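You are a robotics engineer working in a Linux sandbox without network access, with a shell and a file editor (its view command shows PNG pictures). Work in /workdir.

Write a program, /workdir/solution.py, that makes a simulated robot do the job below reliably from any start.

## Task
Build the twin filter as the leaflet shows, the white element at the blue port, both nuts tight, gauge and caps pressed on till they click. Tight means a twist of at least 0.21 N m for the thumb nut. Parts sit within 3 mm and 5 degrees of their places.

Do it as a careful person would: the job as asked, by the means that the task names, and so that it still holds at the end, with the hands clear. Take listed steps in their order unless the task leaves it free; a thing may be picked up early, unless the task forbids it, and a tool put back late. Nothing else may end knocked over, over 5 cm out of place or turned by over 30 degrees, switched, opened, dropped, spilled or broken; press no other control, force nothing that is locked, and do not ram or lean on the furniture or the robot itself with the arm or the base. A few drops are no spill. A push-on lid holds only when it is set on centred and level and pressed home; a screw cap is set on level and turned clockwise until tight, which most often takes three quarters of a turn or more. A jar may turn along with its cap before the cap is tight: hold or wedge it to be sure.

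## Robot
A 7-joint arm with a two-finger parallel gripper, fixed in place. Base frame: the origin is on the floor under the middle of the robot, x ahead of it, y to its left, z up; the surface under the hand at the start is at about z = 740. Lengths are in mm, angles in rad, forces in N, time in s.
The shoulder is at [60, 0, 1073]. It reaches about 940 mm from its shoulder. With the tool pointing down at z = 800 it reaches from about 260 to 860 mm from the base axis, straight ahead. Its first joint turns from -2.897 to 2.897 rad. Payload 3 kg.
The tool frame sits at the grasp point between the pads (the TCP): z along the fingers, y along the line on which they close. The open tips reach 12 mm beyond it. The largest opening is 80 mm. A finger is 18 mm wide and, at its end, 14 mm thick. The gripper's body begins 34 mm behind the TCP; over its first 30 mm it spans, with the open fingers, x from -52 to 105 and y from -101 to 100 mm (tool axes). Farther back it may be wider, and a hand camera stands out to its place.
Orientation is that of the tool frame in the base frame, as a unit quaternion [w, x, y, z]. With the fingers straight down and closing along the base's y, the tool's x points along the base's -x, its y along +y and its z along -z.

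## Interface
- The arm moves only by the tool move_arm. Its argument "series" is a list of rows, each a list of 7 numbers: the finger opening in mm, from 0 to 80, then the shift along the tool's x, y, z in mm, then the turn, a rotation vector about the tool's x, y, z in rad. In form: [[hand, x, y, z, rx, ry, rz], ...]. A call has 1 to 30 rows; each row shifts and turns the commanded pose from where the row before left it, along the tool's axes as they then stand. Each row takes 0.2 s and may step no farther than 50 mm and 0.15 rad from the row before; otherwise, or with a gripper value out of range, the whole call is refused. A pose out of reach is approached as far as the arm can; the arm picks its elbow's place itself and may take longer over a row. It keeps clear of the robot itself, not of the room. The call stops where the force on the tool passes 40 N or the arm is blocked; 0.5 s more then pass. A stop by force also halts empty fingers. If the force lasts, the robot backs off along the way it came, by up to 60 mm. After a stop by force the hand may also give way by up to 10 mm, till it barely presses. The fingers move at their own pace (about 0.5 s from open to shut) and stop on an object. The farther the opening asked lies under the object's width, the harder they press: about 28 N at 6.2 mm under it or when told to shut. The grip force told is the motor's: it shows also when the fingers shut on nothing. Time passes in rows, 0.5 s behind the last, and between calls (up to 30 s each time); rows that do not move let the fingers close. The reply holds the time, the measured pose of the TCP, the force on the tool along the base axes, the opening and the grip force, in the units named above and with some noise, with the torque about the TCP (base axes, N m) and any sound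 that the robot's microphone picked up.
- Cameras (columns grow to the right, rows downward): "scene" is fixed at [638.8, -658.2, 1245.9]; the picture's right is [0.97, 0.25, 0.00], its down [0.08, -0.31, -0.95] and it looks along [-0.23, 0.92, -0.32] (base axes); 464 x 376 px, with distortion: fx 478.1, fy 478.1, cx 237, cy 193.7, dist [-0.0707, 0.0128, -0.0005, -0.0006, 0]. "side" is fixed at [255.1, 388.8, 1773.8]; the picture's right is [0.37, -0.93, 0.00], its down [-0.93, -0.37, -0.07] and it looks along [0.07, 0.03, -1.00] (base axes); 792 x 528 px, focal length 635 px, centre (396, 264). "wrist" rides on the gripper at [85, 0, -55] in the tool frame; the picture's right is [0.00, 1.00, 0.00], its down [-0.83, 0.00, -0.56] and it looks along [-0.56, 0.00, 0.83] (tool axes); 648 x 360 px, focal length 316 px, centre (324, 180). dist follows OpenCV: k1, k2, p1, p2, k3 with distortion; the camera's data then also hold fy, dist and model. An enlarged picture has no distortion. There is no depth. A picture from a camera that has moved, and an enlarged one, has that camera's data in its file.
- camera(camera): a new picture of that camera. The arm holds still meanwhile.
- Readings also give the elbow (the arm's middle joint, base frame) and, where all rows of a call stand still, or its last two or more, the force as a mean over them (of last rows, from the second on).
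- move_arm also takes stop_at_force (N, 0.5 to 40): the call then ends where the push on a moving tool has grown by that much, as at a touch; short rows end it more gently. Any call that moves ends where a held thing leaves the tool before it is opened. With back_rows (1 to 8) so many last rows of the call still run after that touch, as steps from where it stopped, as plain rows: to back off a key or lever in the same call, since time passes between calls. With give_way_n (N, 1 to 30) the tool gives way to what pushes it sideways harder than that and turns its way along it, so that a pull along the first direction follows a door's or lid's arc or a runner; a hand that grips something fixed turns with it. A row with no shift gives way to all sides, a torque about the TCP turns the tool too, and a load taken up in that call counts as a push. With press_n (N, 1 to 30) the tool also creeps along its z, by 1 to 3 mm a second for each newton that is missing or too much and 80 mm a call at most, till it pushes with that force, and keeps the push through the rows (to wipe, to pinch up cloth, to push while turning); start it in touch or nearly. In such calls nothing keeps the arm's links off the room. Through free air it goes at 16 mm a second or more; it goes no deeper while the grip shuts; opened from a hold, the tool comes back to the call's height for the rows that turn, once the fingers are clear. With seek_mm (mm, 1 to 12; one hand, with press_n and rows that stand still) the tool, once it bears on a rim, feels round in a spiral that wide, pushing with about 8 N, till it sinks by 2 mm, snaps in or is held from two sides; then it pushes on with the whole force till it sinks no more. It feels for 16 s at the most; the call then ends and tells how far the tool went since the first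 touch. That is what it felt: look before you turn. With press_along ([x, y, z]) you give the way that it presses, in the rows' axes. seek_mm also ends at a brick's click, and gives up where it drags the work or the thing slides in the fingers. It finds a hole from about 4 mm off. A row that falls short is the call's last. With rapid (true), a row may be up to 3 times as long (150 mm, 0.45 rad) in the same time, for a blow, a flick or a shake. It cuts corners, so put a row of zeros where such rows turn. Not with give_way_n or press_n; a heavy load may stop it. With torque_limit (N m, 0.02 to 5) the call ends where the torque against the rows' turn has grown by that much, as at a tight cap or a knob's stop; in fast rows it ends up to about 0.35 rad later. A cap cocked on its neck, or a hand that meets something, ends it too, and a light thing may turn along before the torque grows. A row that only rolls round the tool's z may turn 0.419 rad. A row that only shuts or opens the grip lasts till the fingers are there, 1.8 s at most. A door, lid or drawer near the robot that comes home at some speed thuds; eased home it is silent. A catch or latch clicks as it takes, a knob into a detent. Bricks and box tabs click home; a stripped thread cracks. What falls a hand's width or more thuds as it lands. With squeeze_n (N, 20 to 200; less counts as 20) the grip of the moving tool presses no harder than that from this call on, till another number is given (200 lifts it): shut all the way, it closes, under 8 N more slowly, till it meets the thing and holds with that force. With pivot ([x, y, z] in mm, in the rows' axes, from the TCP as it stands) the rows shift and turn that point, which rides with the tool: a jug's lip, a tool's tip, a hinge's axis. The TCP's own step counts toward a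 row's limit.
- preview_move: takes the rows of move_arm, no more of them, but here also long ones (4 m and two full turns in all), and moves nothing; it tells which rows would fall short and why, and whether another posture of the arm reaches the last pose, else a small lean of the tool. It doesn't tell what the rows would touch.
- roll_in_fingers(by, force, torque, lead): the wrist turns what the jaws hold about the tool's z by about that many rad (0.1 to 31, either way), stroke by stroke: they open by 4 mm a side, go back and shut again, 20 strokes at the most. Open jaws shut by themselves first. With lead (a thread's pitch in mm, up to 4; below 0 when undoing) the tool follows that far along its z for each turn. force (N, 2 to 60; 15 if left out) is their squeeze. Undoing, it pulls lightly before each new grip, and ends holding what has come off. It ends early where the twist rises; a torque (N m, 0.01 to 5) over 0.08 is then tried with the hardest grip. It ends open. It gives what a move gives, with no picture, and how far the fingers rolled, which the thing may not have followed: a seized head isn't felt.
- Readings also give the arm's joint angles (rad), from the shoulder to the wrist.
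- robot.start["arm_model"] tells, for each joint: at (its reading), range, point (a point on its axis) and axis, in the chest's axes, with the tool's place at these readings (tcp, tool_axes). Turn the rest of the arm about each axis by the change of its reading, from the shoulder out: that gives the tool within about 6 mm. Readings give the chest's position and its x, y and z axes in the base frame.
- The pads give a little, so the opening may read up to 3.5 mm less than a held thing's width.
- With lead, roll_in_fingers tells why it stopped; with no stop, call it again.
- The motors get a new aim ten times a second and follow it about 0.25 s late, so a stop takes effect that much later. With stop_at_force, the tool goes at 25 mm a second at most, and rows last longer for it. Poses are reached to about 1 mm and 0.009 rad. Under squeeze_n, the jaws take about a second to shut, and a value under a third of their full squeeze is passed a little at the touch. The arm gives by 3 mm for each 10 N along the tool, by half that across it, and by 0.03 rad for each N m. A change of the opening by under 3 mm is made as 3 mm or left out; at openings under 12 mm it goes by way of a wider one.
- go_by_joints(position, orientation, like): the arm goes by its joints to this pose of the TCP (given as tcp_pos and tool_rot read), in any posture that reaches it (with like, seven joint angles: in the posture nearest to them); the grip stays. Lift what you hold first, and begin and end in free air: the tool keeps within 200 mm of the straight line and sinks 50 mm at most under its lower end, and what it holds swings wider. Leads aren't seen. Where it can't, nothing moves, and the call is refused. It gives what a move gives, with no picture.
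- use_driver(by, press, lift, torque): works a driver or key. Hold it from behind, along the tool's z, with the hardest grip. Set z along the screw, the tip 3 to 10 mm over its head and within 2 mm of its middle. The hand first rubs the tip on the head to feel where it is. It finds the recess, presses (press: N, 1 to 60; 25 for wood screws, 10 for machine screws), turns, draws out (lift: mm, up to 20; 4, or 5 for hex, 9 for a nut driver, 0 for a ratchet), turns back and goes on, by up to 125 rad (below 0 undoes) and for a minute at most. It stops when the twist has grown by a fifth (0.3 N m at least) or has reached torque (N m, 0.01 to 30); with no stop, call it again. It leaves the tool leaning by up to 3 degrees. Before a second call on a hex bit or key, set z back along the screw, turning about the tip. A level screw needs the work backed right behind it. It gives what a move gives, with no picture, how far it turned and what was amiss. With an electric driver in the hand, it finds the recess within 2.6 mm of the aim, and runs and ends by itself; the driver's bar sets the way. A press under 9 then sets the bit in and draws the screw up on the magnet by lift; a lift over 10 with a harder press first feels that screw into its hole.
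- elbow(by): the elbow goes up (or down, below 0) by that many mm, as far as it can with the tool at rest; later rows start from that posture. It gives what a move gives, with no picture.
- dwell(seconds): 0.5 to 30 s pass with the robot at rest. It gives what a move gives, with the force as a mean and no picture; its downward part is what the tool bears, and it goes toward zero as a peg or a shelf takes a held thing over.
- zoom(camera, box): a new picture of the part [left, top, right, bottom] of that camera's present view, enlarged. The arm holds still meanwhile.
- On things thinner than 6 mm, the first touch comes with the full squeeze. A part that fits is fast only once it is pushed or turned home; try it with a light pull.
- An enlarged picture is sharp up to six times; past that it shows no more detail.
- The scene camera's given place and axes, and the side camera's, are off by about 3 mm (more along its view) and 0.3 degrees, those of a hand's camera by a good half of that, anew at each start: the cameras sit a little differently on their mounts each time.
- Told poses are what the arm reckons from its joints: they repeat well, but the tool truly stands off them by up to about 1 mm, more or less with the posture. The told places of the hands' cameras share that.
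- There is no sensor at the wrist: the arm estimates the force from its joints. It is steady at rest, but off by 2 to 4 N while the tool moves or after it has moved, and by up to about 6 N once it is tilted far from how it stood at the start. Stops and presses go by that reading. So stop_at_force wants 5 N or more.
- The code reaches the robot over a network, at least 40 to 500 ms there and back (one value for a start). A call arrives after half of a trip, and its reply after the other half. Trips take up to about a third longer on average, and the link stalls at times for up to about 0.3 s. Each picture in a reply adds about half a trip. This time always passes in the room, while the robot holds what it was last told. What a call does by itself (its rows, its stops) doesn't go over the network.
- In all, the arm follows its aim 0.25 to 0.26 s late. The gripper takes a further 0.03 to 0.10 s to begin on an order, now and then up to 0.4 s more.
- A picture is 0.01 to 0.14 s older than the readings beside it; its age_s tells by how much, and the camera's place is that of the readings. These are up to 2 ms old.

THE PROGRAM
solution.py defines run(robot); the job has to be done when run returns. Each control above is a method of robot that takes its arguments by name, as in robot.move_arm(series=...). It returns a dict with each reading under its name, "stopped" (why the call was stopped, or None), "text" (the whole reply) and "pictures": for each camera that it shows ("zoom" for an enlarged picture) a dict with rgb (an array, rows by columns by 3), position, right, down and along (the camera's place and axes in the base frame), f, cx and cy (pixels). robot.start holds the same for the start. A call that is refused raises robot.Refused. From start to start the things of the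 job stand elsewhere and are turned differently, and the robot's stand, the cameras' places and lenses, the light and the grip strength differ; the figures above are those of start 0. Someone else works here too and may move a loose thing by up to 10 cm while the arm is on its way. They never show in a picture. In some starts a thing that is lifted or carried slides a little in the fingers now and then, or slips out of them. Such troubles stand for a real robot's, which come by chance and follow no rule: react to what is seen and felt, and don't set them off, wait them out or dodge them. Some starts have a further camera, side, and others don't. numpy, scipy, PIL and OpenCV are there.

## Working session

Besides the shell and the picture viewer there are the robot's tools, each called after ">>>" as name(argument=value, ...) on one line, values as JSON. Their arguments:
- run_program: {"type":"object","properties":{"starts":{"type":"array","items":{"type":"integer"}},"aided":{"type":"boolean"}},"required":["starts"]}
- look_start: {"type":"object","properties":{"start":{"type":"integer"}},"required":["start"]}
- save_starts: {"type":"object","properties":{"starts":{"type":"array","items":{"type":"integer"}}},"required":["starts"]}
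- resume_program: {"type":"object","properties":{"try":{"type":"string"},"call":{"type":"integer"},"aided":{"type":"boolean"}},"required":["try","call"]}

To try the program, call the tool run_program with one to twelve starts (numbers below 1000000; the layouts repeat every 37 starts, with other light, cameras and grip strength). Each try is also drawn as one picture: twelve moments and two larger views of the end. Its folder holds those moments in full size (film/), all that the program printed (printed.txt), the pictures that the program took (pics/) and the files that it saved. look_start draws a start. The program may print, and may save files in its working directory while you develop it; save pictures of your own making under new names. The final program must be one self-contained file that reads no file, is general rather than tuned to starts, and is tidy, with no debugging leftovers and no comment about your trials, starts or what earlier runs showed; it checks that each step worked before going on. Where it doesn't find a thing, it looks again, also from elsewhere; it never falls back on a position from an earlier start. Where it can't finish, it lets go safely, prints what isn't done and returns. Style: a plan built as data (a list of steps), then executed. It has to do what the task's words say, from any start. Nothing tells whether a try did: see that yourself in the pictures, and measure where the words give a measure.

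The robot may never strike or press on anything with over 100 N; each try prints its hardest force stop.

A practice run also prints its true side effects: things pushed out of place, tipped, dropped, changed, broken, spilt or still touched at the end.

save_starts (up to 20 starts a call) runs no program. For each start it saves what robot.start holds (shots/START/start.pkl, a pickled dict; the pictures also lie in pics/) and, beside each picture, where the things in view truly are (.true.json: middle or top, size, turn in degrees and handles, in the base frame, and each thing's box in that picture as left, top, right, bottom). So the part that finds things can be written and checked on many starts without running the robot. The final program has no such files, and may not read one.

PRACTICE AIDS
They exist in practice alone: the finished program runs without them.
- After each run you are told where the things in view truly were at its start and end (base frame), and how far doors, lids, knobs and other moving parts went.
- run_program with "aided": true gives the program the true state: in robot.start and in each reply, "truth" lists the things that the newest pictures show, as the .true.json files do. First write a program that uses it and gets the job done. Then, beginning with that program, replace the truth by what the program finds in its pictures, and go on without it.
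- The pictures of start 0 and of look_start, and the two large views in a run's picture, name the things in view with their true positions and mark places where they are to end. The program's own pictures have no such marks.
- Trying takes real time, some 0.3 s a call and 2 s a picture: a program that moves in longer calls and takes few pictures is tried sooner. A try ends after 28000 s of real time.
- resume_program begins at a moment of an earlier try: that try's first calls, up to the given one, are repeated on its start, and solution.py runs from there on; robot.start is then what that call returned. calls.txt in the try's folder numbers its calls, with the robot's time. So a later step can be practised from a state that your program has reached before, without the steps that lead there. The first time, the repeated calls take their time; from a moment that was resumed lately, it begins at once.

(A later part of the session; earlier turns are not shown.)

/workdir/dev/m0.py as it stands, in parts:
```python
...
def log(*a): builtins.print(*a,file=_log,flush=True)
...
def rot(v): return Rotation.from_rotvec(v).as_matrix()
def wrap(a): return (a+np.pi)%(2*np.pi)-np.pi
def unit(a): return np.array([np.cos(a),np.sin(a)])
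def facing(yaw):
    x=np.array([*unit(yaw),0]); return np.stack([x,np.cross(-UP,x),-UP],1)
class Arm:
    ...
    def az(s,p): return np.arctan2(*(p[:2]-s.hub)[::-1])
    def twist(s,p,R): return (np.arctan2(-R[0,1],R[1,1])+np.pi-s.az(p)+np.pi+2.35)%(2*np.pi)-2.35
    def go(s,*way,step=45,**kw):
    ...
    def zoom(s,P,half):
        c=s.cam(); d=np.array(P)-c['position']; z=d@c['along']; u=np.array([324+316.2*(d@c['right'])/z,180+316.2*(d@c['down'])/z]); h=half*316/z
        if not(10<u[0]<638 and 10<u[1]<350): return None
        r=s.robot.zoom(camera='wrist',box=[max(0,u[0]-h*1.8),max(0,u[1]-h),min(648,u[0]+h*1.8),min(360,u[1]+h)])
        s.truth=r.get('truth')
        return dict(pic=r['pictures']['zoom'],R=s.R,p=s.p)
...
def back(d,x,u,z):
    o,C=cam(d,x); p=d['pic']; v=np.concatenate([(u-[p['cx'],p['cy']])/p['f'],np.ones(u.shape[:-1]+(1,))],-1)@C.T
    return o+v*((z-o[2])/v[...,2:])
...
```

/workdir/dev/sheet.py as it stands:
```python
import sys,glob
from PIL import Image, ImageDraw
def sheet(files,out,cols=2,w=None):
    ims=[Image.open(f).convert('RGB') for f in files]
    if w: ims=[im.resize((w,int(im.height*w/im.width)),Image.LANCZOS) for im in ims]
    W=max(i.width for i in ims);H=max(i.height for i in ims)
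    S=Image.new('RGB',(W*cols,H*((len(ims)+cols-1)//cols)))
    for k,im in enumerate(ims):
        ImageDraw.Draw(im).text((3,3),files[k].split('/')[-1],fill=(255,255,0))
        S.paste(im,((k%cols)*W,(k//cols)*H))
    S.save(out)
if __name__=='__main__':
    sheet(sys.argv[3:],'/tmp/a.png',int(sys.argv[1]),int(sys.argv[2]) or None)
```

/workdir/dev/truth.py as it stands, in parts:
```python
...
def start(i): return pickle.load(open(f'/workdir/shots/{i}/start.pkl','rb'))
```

```bash
cd /workdir; cat runs/008*/log.txt | cut -c1-400
```

```text
cal [  1.05  -1.12  -3.39  -0.11  -0.84   0.04 309.91 422.89  -0.78  -0.56] 0.2824793730417241
ring at t 27.6 [397.6 611.6 762.3] F [-1.1, -0.6, 2.6] Tz 0.0 gap 15.9 0.0  
closed t 28.9 [397.5 611.4 762.2] F [-1.1, -0.5, 2.6] Tz 0.01 gap 4.4 28.0  
low t 35.0 [254.2 486.2 841.3] F [-3.7, 1.0, 0.9] Tz 0.01 gap 4.4 28.2 stopped in row 4: the force on the tool passed its limit at 40 N (the readings are from after the stop); the commanded pose is now the measured one {'stops so far': '1, the hardest at 40 N', 'stopped in row 4': 'the force on the tool passed its limit at 40 N (the readings are from after the stop); the commanded pose is now the 
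palm t 36.6 [253.4 485.8 828.9] F [-7.0, 2.7, 2.4] Tz -0.1 gap 4.4 27.8 stopped in row 1: the force on the tool changed by as much as was asked; the commanded pose now lies on the row's line, as far along as the tool got {'stops so far': '1, the hardest at 40 N', 'stopped in row 1': "the force on the tool changed by as much as was asked; the commanded pose now lies on the row's line, as far along 
released t 39.9 [250.7 487.4 829.8] F [-7.2, 5.9, 1.7] Tz 0.06 gap 13.0 0.0  {'stops so far': '1, the hardest at 40 N'}
  truth [('seal ring', array([-6.44,  3.77]), [765.0, 785.0], 15)]
ring at t 45.5 [478.6 508.8 758.2] F [0.1, 0.2, 2.0] Tz 0.01 gap 14.4 0.0  {'stops so far': '1, the hardest at 40 N'}
closed t 46.8 [478.5 508.7 758. ] F [-0.2, -0.2, 2.1] Tz 0.01 gap 4.2 27.8  {'stops so far': '1, the hardest at 40 N'}
low t 52.6 [382.2 378.5 848.5] F [-0.3, 1.3, 1.7] Tz -0.07 gap 4.1 27.8 stopped in row 4: the force on the tool passed its limit at 40 N (the readings are from after the stop); the commanded pose is now the measured one {'stops so far': '2, the hardest at 40 N', 'stopped in row 4': 'the force on the tool passed its limit at 40 N (the readings are from after the stop); the commanded pose is now the
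palm t 53.7 [382.3 378.6 848.5] F [0.0, 1.9, -0.7] Tz -0.05 gap 4.1 28.2 stopped in row 1: the force on the tool changed by as much as was asked; the commanded pose now lies on the row's line, as far along as the tool got {'stops so far': '2, the hardest at 40 N', 'stopped in row 1': "the force on the tool changed by as much as was asked; the commanded pose now lies on the row's line, as far along
released t 56.1 [383.7 378.3 852.2] F [1.9, -0.9, 1.2] Tz -0.08 gap 13.3 0.1  {'stops so far': '2, the hardest at 40 N'}
  truth [('seal ring', array([1.67, 0.45]), [765.0, 781.0], 11)]
  yaw 1.5543122344752192e-15 14.999999999999998
at support core t 61.4 [216.  308.3 794.1] F [-0.1, -0.2, 2.0] Tz -0.05 gap 36.2 0.0  {'stops so far': '2, the hardest at 40 N'}
closed t 62.6 [216.1 308.2 794.2] F [-0.4, 0.2, 2.1] Tz -0.04 gap 19.4 28.4  {'stops so far': '2, the hardest at 40 N'}
  yaw 1.5543122344752192e-15 14.999999999999998
 over t 66.6 [279.7 470.8 921.2] F [-0.6, 2.4, 1.3] Tz 0.08 gap 19.4 27.6  {'stops so far': '2, the hardest at 40 N'}
  err [0.2  0.66]
 down t 71.3 [281.  470.5 830.9] F [2.6, 2.9, 2.9] Tz -0.05 gap 19.3 27.8 stopped in row 10: the force on the tool changed by as much as was asked; the commanded pose now lies on the row's line, as far along as the tool got {'stops so far': '2, the hardest at 40 N', 'stopped in row 10': "the force on the tool changed by as much as was asked; the commanded pose now lies on the row's line, as far al
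  bottom 776.9
 open t 72.6 [279.1 470.8 831.1] F [1.2, 1.7, 1.7] Tz 0.08 gap 30.3 0.1  {'stops so far': '2, the hardest at 40 N'}
  truth [('support core', array([ 1.56, -0.23]), [777.0, 832.0], 0)]
  yaw 1.5543122344752192e-15 14.999999999999998
at support core t 78.9 [448.3 165.7 794.4] F [-0.6, 1.1, 2.3] Tz 0.14 gap 36.3 0.0  {'stops so far': '2, the hardest at 40 N'}
closed t 80.2 [448.  166.2 794.5] F [-0.1, 1.1, 1.5] Tz 0.06 gap 19.3 28.3  {'stops so far': '2, the hardest at 40 N'}
  yaw 1.5543122344752192e-15 14.999999999999998
 over t 84.8 [357.4 392.5 920.9] F [-0.4, 1.5, 0.9] Tz 0.02 gap 19.3 27.8  {'stops so far': '2, the hardest at 40 N'}
  err [ 0.17 -0.01]
 down t 89.4 [357.9 392.2 831.4] F [-0.4, -1.2, 3.1] Tz 0.15 gap 19.3 27.8 stopped in row 10: the force on the tool changed by as much as was asked; the commanded pose now lies on the row's line, as far along as the tool got {'stops so far': '2, the hardest at 40 N', 'stopped in row 10': "the force on the tool changed by as much as was asked; the commanded pose now lies on the row's line, as far a
  bottom 777.4
 open t 90.5 [357.4 392.3 831.2] F [-0.6, 0.4, 1.5] Tz 0.02 gap 30.3 0.0  {'stops so far': '2, the hardest at 40 N'}
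  truth [('support core', array([ 0.67, -0.55]), [777.0, 832.0], 0)]
  yaw 1.5543122344752192e-15 14.999999999999998
at white filter element t 95.7 [439.2 272.7 794.3] F [-0.3, 0.8, 2.3] Tz -0.05 gap 58.3 0.1  {'stops so far': '2, the hardest at 40 N'}
closed t 97.5 [439.2 272.5 794.3] F [-0.3, 1.0, 2.1] Tz -0.04 gap 41.3 27.9  {'stops so far': '2, the hardest at 40 N'}
  yaw 1.5543122344752192e-15 14.999999999999998
 over t 102.2 [279.  470.6 920.9] F [-1.2, 2.1, 1.4] Tz -0.07 gap 41.3 28.6  {'stops so far': '2, the hardest at 40 N'}
  err [-0.5   0.46]
 down t 104.7 [279.7 470.8 886.4] F [-3.0, 0.0, 2.6] Tz 0.02 gap 41.3 28.0 stopped in row 5: the force on the tool changed by as much as was asked; the commanded pose now lies on the row's line, as far along as the tool got {'stops so far': '2, the hardest at 40 N', 'stopped in row 5': "the force on the tool changed by as much as was asked; the commanded pose now lies on the row's line, as far alo
  bottom 832.4
 open t 106.3 [279.7 470.8 886.4] F [-3.1, 0.0, 1.6] Tz 0.02 gap 52.3 0.0  {'stops so far': '2, the hardest at 40 N'}
  truth [('white filter element', array([ 2.56, -0.23]), [780.0, 837.0], 2)]
  yaw 1.5543122344752192e-15 14.999999999999998
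at black filter element t 111.4 [171.9 609.9 793.7] F [0.4, 2.0, 2.5] Tz -0.02 gap 58.3 0.0  {'stops so far': '2, the hardest at 40 N'}
closed t 112.7 [171.8 609.9 793.2] F [0.2, 2.0, 2.5] Tz -0.03 gap 40.8 28.4  {'stops so far': '2, the hardest at 40 N'}
  yaw 1.5543122344752192e-15 14.999999999999998
 over t 117.4 [356.9 392.5 921.3] F [-0.9, 2.9, 1.7] Tz -0.04 gap 40.8 27.8  {'stops so far': '2, the hardest at 40 N'}
  err [-0.33 -0.25]
 down t 122.2 [357.9 392.9 830.1] F [-1.1, 2.5, 2.0] Tz -0.02 gap 40.8 28.0 stopped in row 10: the force on the tool changed by as much as was asked; the commanded pose now lies on the row's line, as far along as the tool got {'stops so far': '2, the hardest at 40 N', 'stopped in row 10': "the force on the tool changed by as much as was asked; the commanded pose now lies on the row's line, as far 
  bottom 776.1
 open t 123.4 [356.8 392.4 830.2] F [-0.1, 2.9, 1.4] Tz -0.02 gap 51.8 0.2  {'stops so far': '2, the hardest at 40 N'}
  truth [('black filter element', array([0.67, 0.45]), [777.0, 832.0], 0)]
  yaw 1.5543122344752192e-15 14.999999999999998
at polished tube t 128.8 [148.3 435.6 803.6] F [-1.7, 0.3, 1.1] Tz -0.07 gap 71.8 0.1  {'stops so far': '2, the hardest at 40 N'}
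closed t 130.1 [148.5 435.7 803.2] F [-2.0, 0.1, 0.9] Tz -0.08 gap 55.8 28.4  {'stops so far': '2, the hardest at 40 N'}
  yaw 1.5543122344752192e-15 14.999999999999998
 over t 134.0 [279.5 469.7 929.9] F [0.5, 2.1, -0.8] Tz -0.03 gap 55.8 27.9  {'stops so far': '2, the hardest at 40 N'}
  err [-0.01 -0.42]
 down t 138.5 [279.2 470.  843.9] F [-1.2, 2.1, 2.0] Tz -0.09 gap 55.8 28.1 stopped in row 11: the force on the tool changed by as much as was asked; the commanded pose now lies on the row's line, as far along as the tool got {'stops so far': '2, the hardest at 40 N', 'stopped in row 11': "the force on the tool changed by as much as was asked; the commanded pose now lies on the row's line, as far 
  bottom 780.9
 open t 139.8 [279.2 469.9 843.9] F [-1.0, 2.0, 0.7] Tz -0.11 gap 65.8 0.1  {'stops so far': '2, the hardest at 40 N'}
  truth [('polished tube', array([-2.44,  1.77]), [778.0, 853.0], 4)]
  yaw 1.5543122344752192e-15 14.999999999999998
at polished tube t 145.5 [547.1 301.  804.1] F [0.6, 1.2, 0.6] Tz 0.0 gap 71.8 0.0  {'stops so far': '2, the hardest at 40 N'}
closed t 146.8 [547.1 300.8 803.3] F [0.8, 0.8, 0.2] Tz 0.11 gap 55.5 28.2  {'stops so far': '2, the hardest at 40 N'}
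  yaw 0.35000000000000164 14.649999999999999
 over t 151.1 [357.3 392.9 929.9] F [-0.5, 0.2, 0.1] Tz 0.0 gap 55.5 27.9  {'stops so far': '2, the hardest at 40 N'}
  err [0.25 0.39]
 down t 156.1 [357.6 392.5 833.1] F [-0.8, 0.1, 5.7] Tz 0.01 gap 55.5 28.2 stopped in row 11: the force on the tool changed by as much as was asked; the commanded pose now lies on the row's line, as far along as the tool got {'stops so far': '2, the hardest at 40 N', 'stopped in row 11': "the force on the tool changed by as much as was asked; the commanded pose now lies on the row's line, as far a
  bottom 770.1
 open t 157.4 [357.6 392.5 833.1] F [-0.6, 0.9, 4.5] Tz 0.01 gap 66.5 0.1  {'stops so far': '2, the hardest at 40 N'}
  truth [('polished tube', array([ 0.67, -0.55]), [770.0, 840.0], 0)]
  yaw 1.5543122344752192e-15 14.999999999999998
at tube lid t 164.0 [ 15.3 564.4 754.8] F [0.5, 1.7, 1.1] Tz 0.04 gap 72.5 0.1  {'stops so far': '2, the hardest at 40 N'}
closed t 165.2 [ 15.2 564.1 755.6] F [0.0, 2.0, 0.8] Tz -0.01 gap 55.5 27.8  {'stops so far': '2, the hardest at 40 N'}
  yaw 0.0500000000000016 14.95
 over t 169.9 [278.7 470.7 881.1] F [-0.1, 1.2, 0.7] Tz -0.05 gap 55.5 27.9  {'stops so far': '2, the hardest at 40 N'}
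  err [-0.76  0.5 ]
 down t 171.2 [280.  469.9 877.1] F [3.7, 0.2, 0.3] Tz -0.02 gap 55.5 28.0 stopped in row 2: the force on the tool changed by as much as was asked; the commanded pose now lies on the row's line, as far along as the tool got {'stops so far': '2, the hardest at 40 N', 'stopped in row 2': "the force on the tool changed by as much as was asked; the commanded pose now lies on the row's line, as far alo
  bottom 863.1
 open t 172.5 [279.9 470.  876.3] F [2.2, 1.1, 0.2] Tz -0.05 gap 65.5 0.1  {'stops so far': '2, the hardest at 40 N'}
  truth [('tube lid', array([ 1.56, -0.23]), [843.0, 861.0], 2)]
  yaw 1.5543122344752192e-15 14.999999999999998
at tube lid t 178.3 [302.3 222.  754. ] F [0.2, 1.7, 1.6] Tz 0.1 gap 71.5 0.0  {'stops so far': '2, the hardest at 40 N'}
closed t 179.5 [302.2 221.7 754. ] F [0.1, 1.5, 1.4] Tz 0.15 gap 53.9 27.9  {'stops so far': '2, the hardest at 40 N'}
  yaw 0.2500000000000018 14.749999999999998
 over t 183.9 [356.7 393.  880.6] F [0.4, 1.5, 1.1] Tz -0.04 gap 53.9 27.8  {'stops so far': '2, the hardest at 40 N'}
  err [-0.66  0.49]
 down t 185.2 [358.2 392.2 875.3] F [-0.4, 0.1, 1.7] Tz 0.1 gap 53.9 27.8 stopped in row 2: the force on the tool changed by as much as was asked; the commanded pose now lies on the row's line, as far along as the tool got {'stops so far': '2, the hardest at 40 N', 'stopped in row 2': "the force on the tool changed by as much as was asked; the commanded pose now lies on the row's line, as far alon
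  bottom 861.3
 open t 186.4 [357.  391.9 875.5] F [0.0, 1.5, 1.2] Tz -0.01 gap 65.9 0.2  {'stops so far': '2, the hardest at 40 N'}
  truth [('tube lid', array([ 0.67, -0.55]), [833.0, 849.0], 0)]
  yaw -0.04999999999999849 14.950000000000001
at thumb nut t 191.8 [297.9 618.5 754.9] F [-0.5, 1.4, 1.3] Tz -0.09 gap 45.9 0.0  {'stops so far': '2, the hardest at 40 N'}
closed t 193.1 [297.9 618.2 754.6] F [-0.3, 1.4, 1.5] Tz -0.09 gap 29.5 28.1  {'stops so far': '2, the hardest at 40 N'}
  yaw 1.5543122344752192e-15 14.999999999999998
 over t 197.2 [278.7 470.4 881.7] F [-0.6, 0.6, 0.7] Tz -0.07 gap 29.5 27.8  {'stops so far': '2, the hardest at 40 N'}
  err [-0.71  0.19]
 down t 198.3 [279.5 470.8 877.5] F [-1.7, 1.4, 2.2] Tz 0.06 gap 29.5 28.6 stopped in row 2: the force on the tool changed by as much as was asked; the commanded pose now lies on the row's line, as far along as the tool got {'stops so far': '2, the hardest at 40 N', 'stopped in row 2': "the force on the tool changed by as much as was asked; the commanded pose now lies on the row's line, as far alo
  bottom 862.5
 roll t 261.1 [280.8 470.  877.8] F [-0.5, 1.2, 0.7] Tz 0.05 gap 46.5 0.0  {'stops so far': '2, the hardest at 40 N', 'fingers rolled': 17.453, 'strokes': 7}

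 roll t 321.9 [281.2 469.9 880. ] F [-0.6, 2.4, 1.5] Tz -0.08 gap 45.4 0.0  {'stops so far': '2, the hardest at 40 N', 'fingers rolled': 15.708, 'strokes': 6}

 roll t 383.0 [281.1 469.7 882.5] F [-1.8, 1.4, -0.3] Tz -0.01 gap 45.4 0.0  {'stops so far': '2, the hardest at 40 N', 'fingers rolled': 15.533, 'strokes': 6}

 roll t 451.8 [282.  470.1 881.2] F [-0.7, 1.4, 1.8] Tz 0.12 gap 42.4 0.1  {'stops so far': '2, the hardest at 40 N', 'fingers rolled': 15.708, 'strokes': 6}

 roll t 511.3 [281.8 470.2 877.9] F [0.2, 1.1, -0.3] Tz -0.09 gap 42.3 0.1  {'stops so far': '2, the hardest at 40 N', 'fingers rolled': 15.708, 'strokes': 6}

 open t 512.4 [281.8 470.2 877.9] F [0.2, 1.2, -0.4] Tz -0.08 gap 39.3 0.1  {'stops so far': '2, the hardest at 40 N'}
  truth [('thumb nut', array([2.56, 0.77]), [852.0, 869.0], 0)]
  yaw 1.5543122344752192e-15 14.999999999999998
at thumb nut t 518.5 [589.2 430.5 755.6] F [-0.1, -0.8, 1.5] Tz -0.11 gap 46.3 0.0  {'stops so far': '2, the hardest at 40 N'}
closed t 519.8 [589.3 430.6 755.5] F [-0.8, -0.3, 1.5] Tz -0.09 gap 27.5 27.7  {'stops so far': '2, the hardest at 40 N'}
  yaw 1.5543122344752192e-15 14.999999999999998
 over t 524.5 [358.2 392.7 882.3] F [0.0, 0.2, 1.7] Tz 0.05 gap 27.5 28.1  {'stops so far': '2, the hardest at 40 N'}
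  err [0.86 0.17]
 down t 525.9 [359.1 392.2 872.2] F [0.2, 0.0, 3.6] Tz 0.02 gap 27.5 28.1 stopped in row 3: the force on the tool changed by as much as was asked; the commanded pose now lies on the row's line, as far along as the tool got {'stops so far': '2, the hardest at 40 N', 'stopped in row 3': "the force on the tool changed by as much as was asked; the commanded pose now lies on the row's line, as far alon
  bottom 857.2
 roll t 586.2 [358.8 391.6 868.1] F [-1.8, 1.3, 2.0] Tz 0.04 gap 42.6 0.1  {'stops so far': '2, the hardest at 40 N', 'fingers rolled': 17.453, 'strokes': 7}

 roll t 645.6 [358.5 391.9 866.1] F [-0.6, 1.2, 1.1] Tz -0.03 gap 42.6 0.0  {'stops so far': '2, the hardest at 40 N', 'fingers rolled': 15.708, 'strokes': 6}

 roll t 689.5 [359.2 391.5 865.9] F [-1.9, 0.7, 2.0] Tz -0.13 gap 43.5 0.1 the twist at the wrist rose to the torque asked for {'stops so far': '2, the hardest at 40 N', 'fingers rolled': 5.236, 'strokes': 5}

 open t 690.5 [359.2 391.6 865.9] F [-2.0, 0.6, 2.1] Tz -0.11 gap 40.5 0.1  {'stops so far': '2, the hardest at 40 N'}
  truth [('thumb nut', array([ 1.67, -0.55]), [849.0, 866.0], 0)]
  yaw 1.5543122344752192e-15 14.999999999999998
at pressure gauge t 696.2 [635.7 474.2 772.4] F [-1.1, 0.6, 0.6] Tz 0.08 gap 54.5 0.1  {'stops so far': '2, the hardest at 40 N'}
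closed t 697.5 [635.7 474.  772.1] F [-1.6, 1.1, 0.2] Tz 0.1 gap 36.9 27.6  {'stops so far': '2, the hardest at 40 N'}
  yaw 1.4000000000000028 0.3468607608845595
 over t 704.2 [288.7 400.9 820.6] F [-0.4, 1.0, 2.2] Tz 0.05 gap 36.8 27.3  {'stops so far': '2, the hardest at 40 N'}
  err [-0.03 -0.75]
 down t 705.9 [290.  401.4 804.4] F [-1.9, -0.5, 4.2] Tz -0.02 gap 36.8 27.8 stopped in row 3: the force on the tool changed by as much as was asked; the commanded pose now lies on the row's line, as far along as the tool got {'stops so far': '2, the hardest at 40 N', 'stopped in row 3': "the force on the tool changed by as much as was asked; the commanded pose now lies on the row's line, as far a
  bottom 772.4
 press t 708.2 [289.9 401.4 803.2] F [-3.1, -5.3, 25.3] Tz -0.05 gap 36.8 27.5  {'heard': 'snap', 'stops so far': '2, the hardest at 40 N'}
  bottom 771.2
 relax t 709.1 [289.9 401.4 803.2] F [-3.1, -4.5, 23.5] Tz -0.08 gap 36.8 28.3  {'stops so far': '2, the hardest at 40 N'}
 open t 710.8 [289.9 401.3 803.2] F [-2.0, 1.0, 0.5] Tz -0.12 gap 47.9 0.1  {'stops so far': '2, the hardest at 40 N'}
  truth [('pressure gauge', array([1.27, 0.35]), [771.0, 804.0], 0)]
  yaw 1.5543122344752192e-15 14.999999999999998
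at blue port cap t 717.2 [367.9 649.9 758.3] F [-0.4, 1.1, 1.3] Tz 0.04 gap 36.9 0.0  {'stops so far': '2, the hardest at 40 N'}
closed t 718.5 [367.8 649.7 758.2] F [-0.5, 0.9, 1.0] Tz 0.05 gap 20.3 28.1  {'stops so far': '2, the hardest at 40 N'}
  yaw 0.5500000000000018 2.2117098340390617
 over t 723.6 [235.5 514.8 807.2] F [-1.5, 0.6, 2.2] Tz -0.01 gap 20.3 28.0  {'stops so far': '2, the hardest at 40 N'}
  err [0.66 0.14]
 down t 725.4 [237.4 515.1 789.2] F [2.1, 3.2, -0.2] Tz -0.03 gap 20.3 28.5 stopped in row 3: the force on the tool changed by as much as was asked; the commanded pose now lies on the row's line, as far along as the tool got {'heard': 'snap', 'stops so far': '2, the hardest at 40 N', 'stopped in row 3': "the force on the tool changed by as much as was asked; the commanded pose now lies on the row'
  bottom 770.2
 press t 727.6 [237.3 515.6 787.5] F [1.1, -5.4, 23.7] Tz 0.08 gap 20.4 27.9  {'stops so far': '2, the hardest at 40 N'}
  bottom 768.5
 relax t 728.5 [237.3 515.6 787.5] F [1.2, -6.1, 24.7] Tz -0.01 gap 20.4 28.0  {'stops so far': '2, the hardest at 40 N'}
 open t 730.2 [237.3 515.5 787.5] F [-1.1, 0.3, 2.3] Tz 0.05 gap 31.4 0.1  {'stops so far': '2, the hardest at 40 N'}
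  truth [('blue port cap', array([2.17, 0.29]), [771.0, 793.0], 0)]
  yaw 1.5543122344752192e-15 14.999999999999998
at red port cap t 736.8 [552.9 499.  758.7] F [-2.0, 0.5, 2.1] Tz 0.04 gap 37.4 0.0  {'stops so far': '2, the hardest at 40 N'}
closed t 738.1 [553.1 498.7 758.7] F [-1.7, 1.2, 1.2] Tz 0.03 gap 20.1 28.2  {'stops so far': '2, the hardest at 40 N'}
  yaw -0.9999999999999993 2.6193532301452445
 over t 743.6 [402.9 348.4 807. ] F [-0.2, 0.5, 2.4] Tz 0.07 gap 20.1 28.5  {'stops so far': '2, the hardest at 40 N'}
  err [0.98 0.48]
 down t 744.8 [402.9 347.5 801.9] F [-1.2, 0.9, 2.7] Tz 0.06 gap 20.1 27.7 stopped in row 2: the force on the tool changed by as much as was asked; the commanded pose now lies on the row's line, as far along as the tool got {'stops so far': '2, the hardest at 40 N', 'stopped in row 2': "the force on the tool changed by as much as was asked; the commanded pose now lies on the row's line, as far alo
  bottom 782.9
 press t 747.1 [402.8 346.2 788.2] F [-3.4, -9.6, 23.6] Tz 0.06 gap 20.1 28.1  {'heard': 'snap', 'stops so far': '2, the hardest at 40 N'}
  bottom 769.2
 relax t 748.0 [403.  346.1 788.1] F [-4.1, -8.5, 24.5] Tz 0.05 gap 20.1 27.6  {'stops so far': '2, the hardest at 40 N'}
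 open t 749.7 [403.  345.9 788. ] F [-1.1, 1.7, 2.0] Tz -0.05 gap 31.1 0.0  {'stops so far': '2, the hardest at 40 N'}
  truth [('red port cap', array([ 0.06, -1.07]), [771.0, 793.0], 0)]
```

```bash
cd /workdir; ls runs; ls runs/008*/pics | grep png | tr '\n' ' '; python3 dev/sheet.py 3 0 $(ls runs/008*/pics/*zoom.png | sed -n '19,27p')
```

```text
002_start0
003_start0
004_start0
005_start0
006_start0
006_start5
007_start0
008_start0
000_scene.png 000_side.png 000_wrist.png 002_zoom.png 003_zoom.png 004_zoom.png 005_zoom.png 008_zoom.png 009_zoom.png 010_zoom.png 011_zoom.png 012_zoom.png 014_zoom.png 016_zoom.png 017_zoom.png 018_zoom.png 020_zoom.png 021_zoom.png 023_zoom.png 024_zoom.png 025_zoom.png 032_zoom.png 035_zoom.png 039_zoom.png 043_zoom.png 049_zoom.png 052_zoom.png 056_zoom.png 060_zoom.png 066_zoom.png 073_zoom.png 080_zoom.png 086_zoom.png 093_zoom.png 099_zoom.png 105_zoom.png 111_zoom.png 117_zoom.png 123_zoom.png 129_zoom.png 135_zoom.png 141_zoom.png 146_zoom.png 152_zoom.png 158_zoom.png 163_zoom.png 179_zoom.png 184_zoom.png 195_zoom.png 200_zoom.png 207_zoom.png 212_zoom.png 220_zoom.png 225_zoom.png 232_zoom.png 
```

View /tmp/a.png

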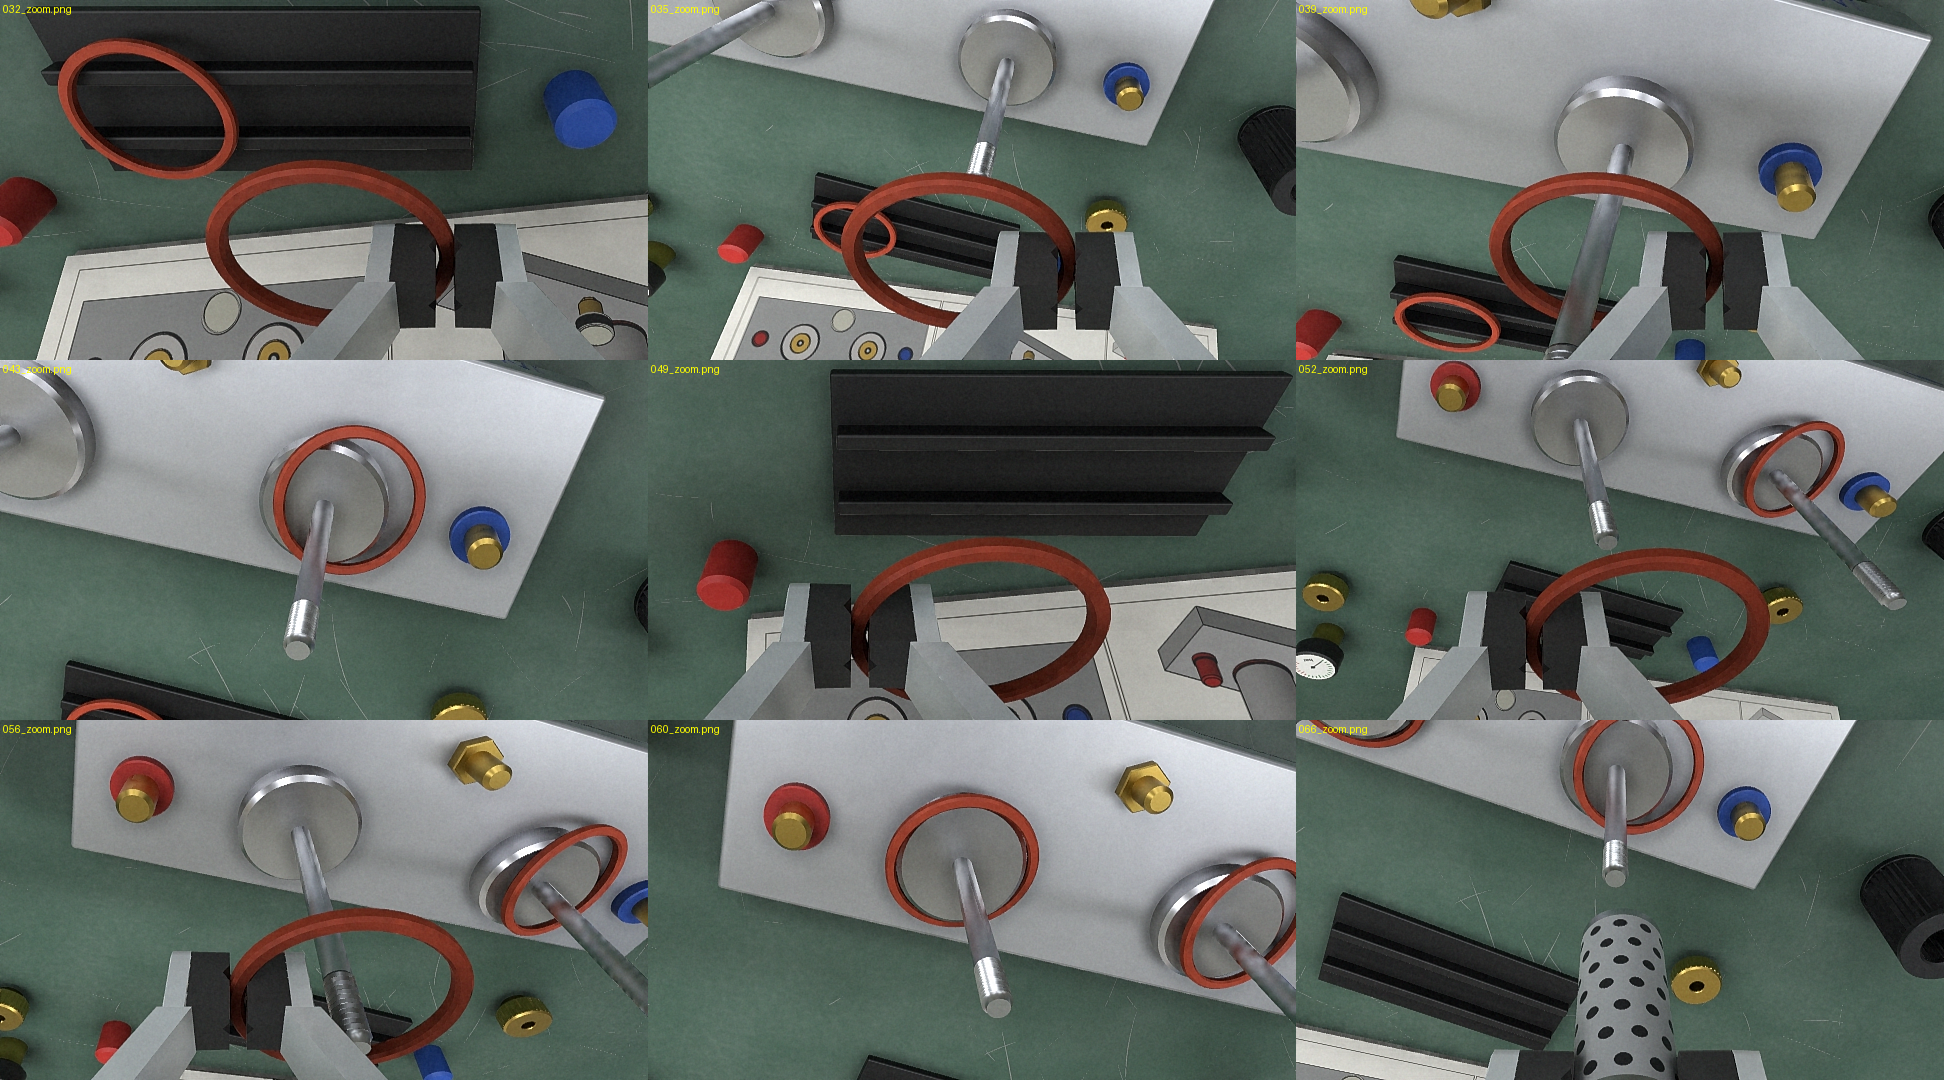

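```bash
cd /workdir; df -h . | tail -1; rm -f runs/006*/data.pkl; cat > dev/e6.py <<'E'
def attitude(yaw,lean=0.): return facing(yaw)@rot([0,lean,0])
def run(robot):
    a=Arm(robot); data=[]; a.grip=0
    def green(rgb):
        x=np.log(cv2.GaussianBlur(rgb.astype(np.float32),(0,0),1.5)+8)
        return (x[...,1]-x[...,0]*.55-x[...,2]*.45)>.1
    st=dict(az=a.az(a.p),tw=a.twist(a.p,a.R),lean=0.,r=np.linalg.norm(a.p[:2]-a.hub),z=a.p[2])
    def goto(**new):
        e={**st,**new}; n=int(np.ceil(max(abs(e['az']-st['az'])*600/44,abs(e['az']-st['az']+e['tw']-st['tw'])/.12,abs(e['lean']-st['lean'])/.12,1)))
        way=[]
        for f in np.arange(1,n+1)/n:
            c={k:st[k]+f*(e[k]-st[k]) for k in st}
            way.append(([*(a.hub+c['r']*unit(c['az'])),c['z']],attitude(c['az']+np.pi+c['tw'],c['lean'])))
        a.go(*way); st.update(e); log(e,a.p-way[-1][0],a.rep['joint angles'],a.rep['stopped'])
    az0=st['az']; todo={0}; done=set(); k=0
    goto(z=1110)
    while todo:
        k=min(todo,key=lambda j:abs(j-k)+.1*j); todo.remove(k); done.add(k)
        goto(az=az0+.35*k,tw=np.pi/2,lean=.597,r=570,z=1110)
        pic=robot.camera(camera='wrist')['pictures']['wrist']; d=dict(pic=pic,R=a.R,p=a.p,gap=a.rep['finger_gap'],k=k,wide=True); data.append(d)
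        g=green(pic['rgb']); v,u=np.nonzero(g[::4,::4]); P=back(d,np.zeros(6),np.stack([u,v],1)*4.,740)[:,:2]-a.hub
        rel=wrap(np.arctan2(P[:,1],P[:,0])-st['az']); near=np.linalg.norm(P,axis=1)<900
        for s in(1,-1):
            if (near&(s*rel>.22)).sum()>300 and k+s not in done and abs(az0+.35*(k+s))<2.4: todo.add(k+s)
        for x0 in(0,162,324):
            for y0 in(0,90,180)[::2]:
                pic=robot.zoom(camera='wrist',box=[x0,y0,x0+324,y0+180])['pictures']['zoom']; data.append(dict(pic=pic,R=a.R,p=a.p,gap=a.rep['finger_gap'],k=k,wide=False))
    for d in data: d['pic']['rgb']=cv2.imencode('.png',d['pic']['rgb'])[1]
    pickle.dump(data,open('data.pkl','wb'))
    if abs(robot.start['tcp_pos'][0]-80.2)<1:
        goto(az=.8,tw=np.pi,lean=0,r=600,z=1050)
        for lean in(0,.2,.4,.6,.75,.9):
            R=attitude(.8,lean); p=np.array([*(a.hub+950*unit(.8)),760])
            r=robot.preview_move(series=[[0,0,0,0,0,lean,0],[0,*(R.T@(p-a.p)).tolist(),0,0,0]]); log(lean,r['text'])
            for rr in range(770,900,6):
                p=np.array([*(a.hub+rr*unit(.8)),760])
                r=robot.preview_move(series=[[0,0,0,0,0,lean,0],[0,*(R.T@(p-a.p)).tolist(),0,0,0]])
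                if 'row' in r['text'] and 'short' in r['text'] and 'no row' not in r['text']: log(lean,rr,r['text']); break
E
cat dev/m0.py dev/e6.py > solution.py
```

```text
/dev/vda        252G  1.6G   80G   2% /
```

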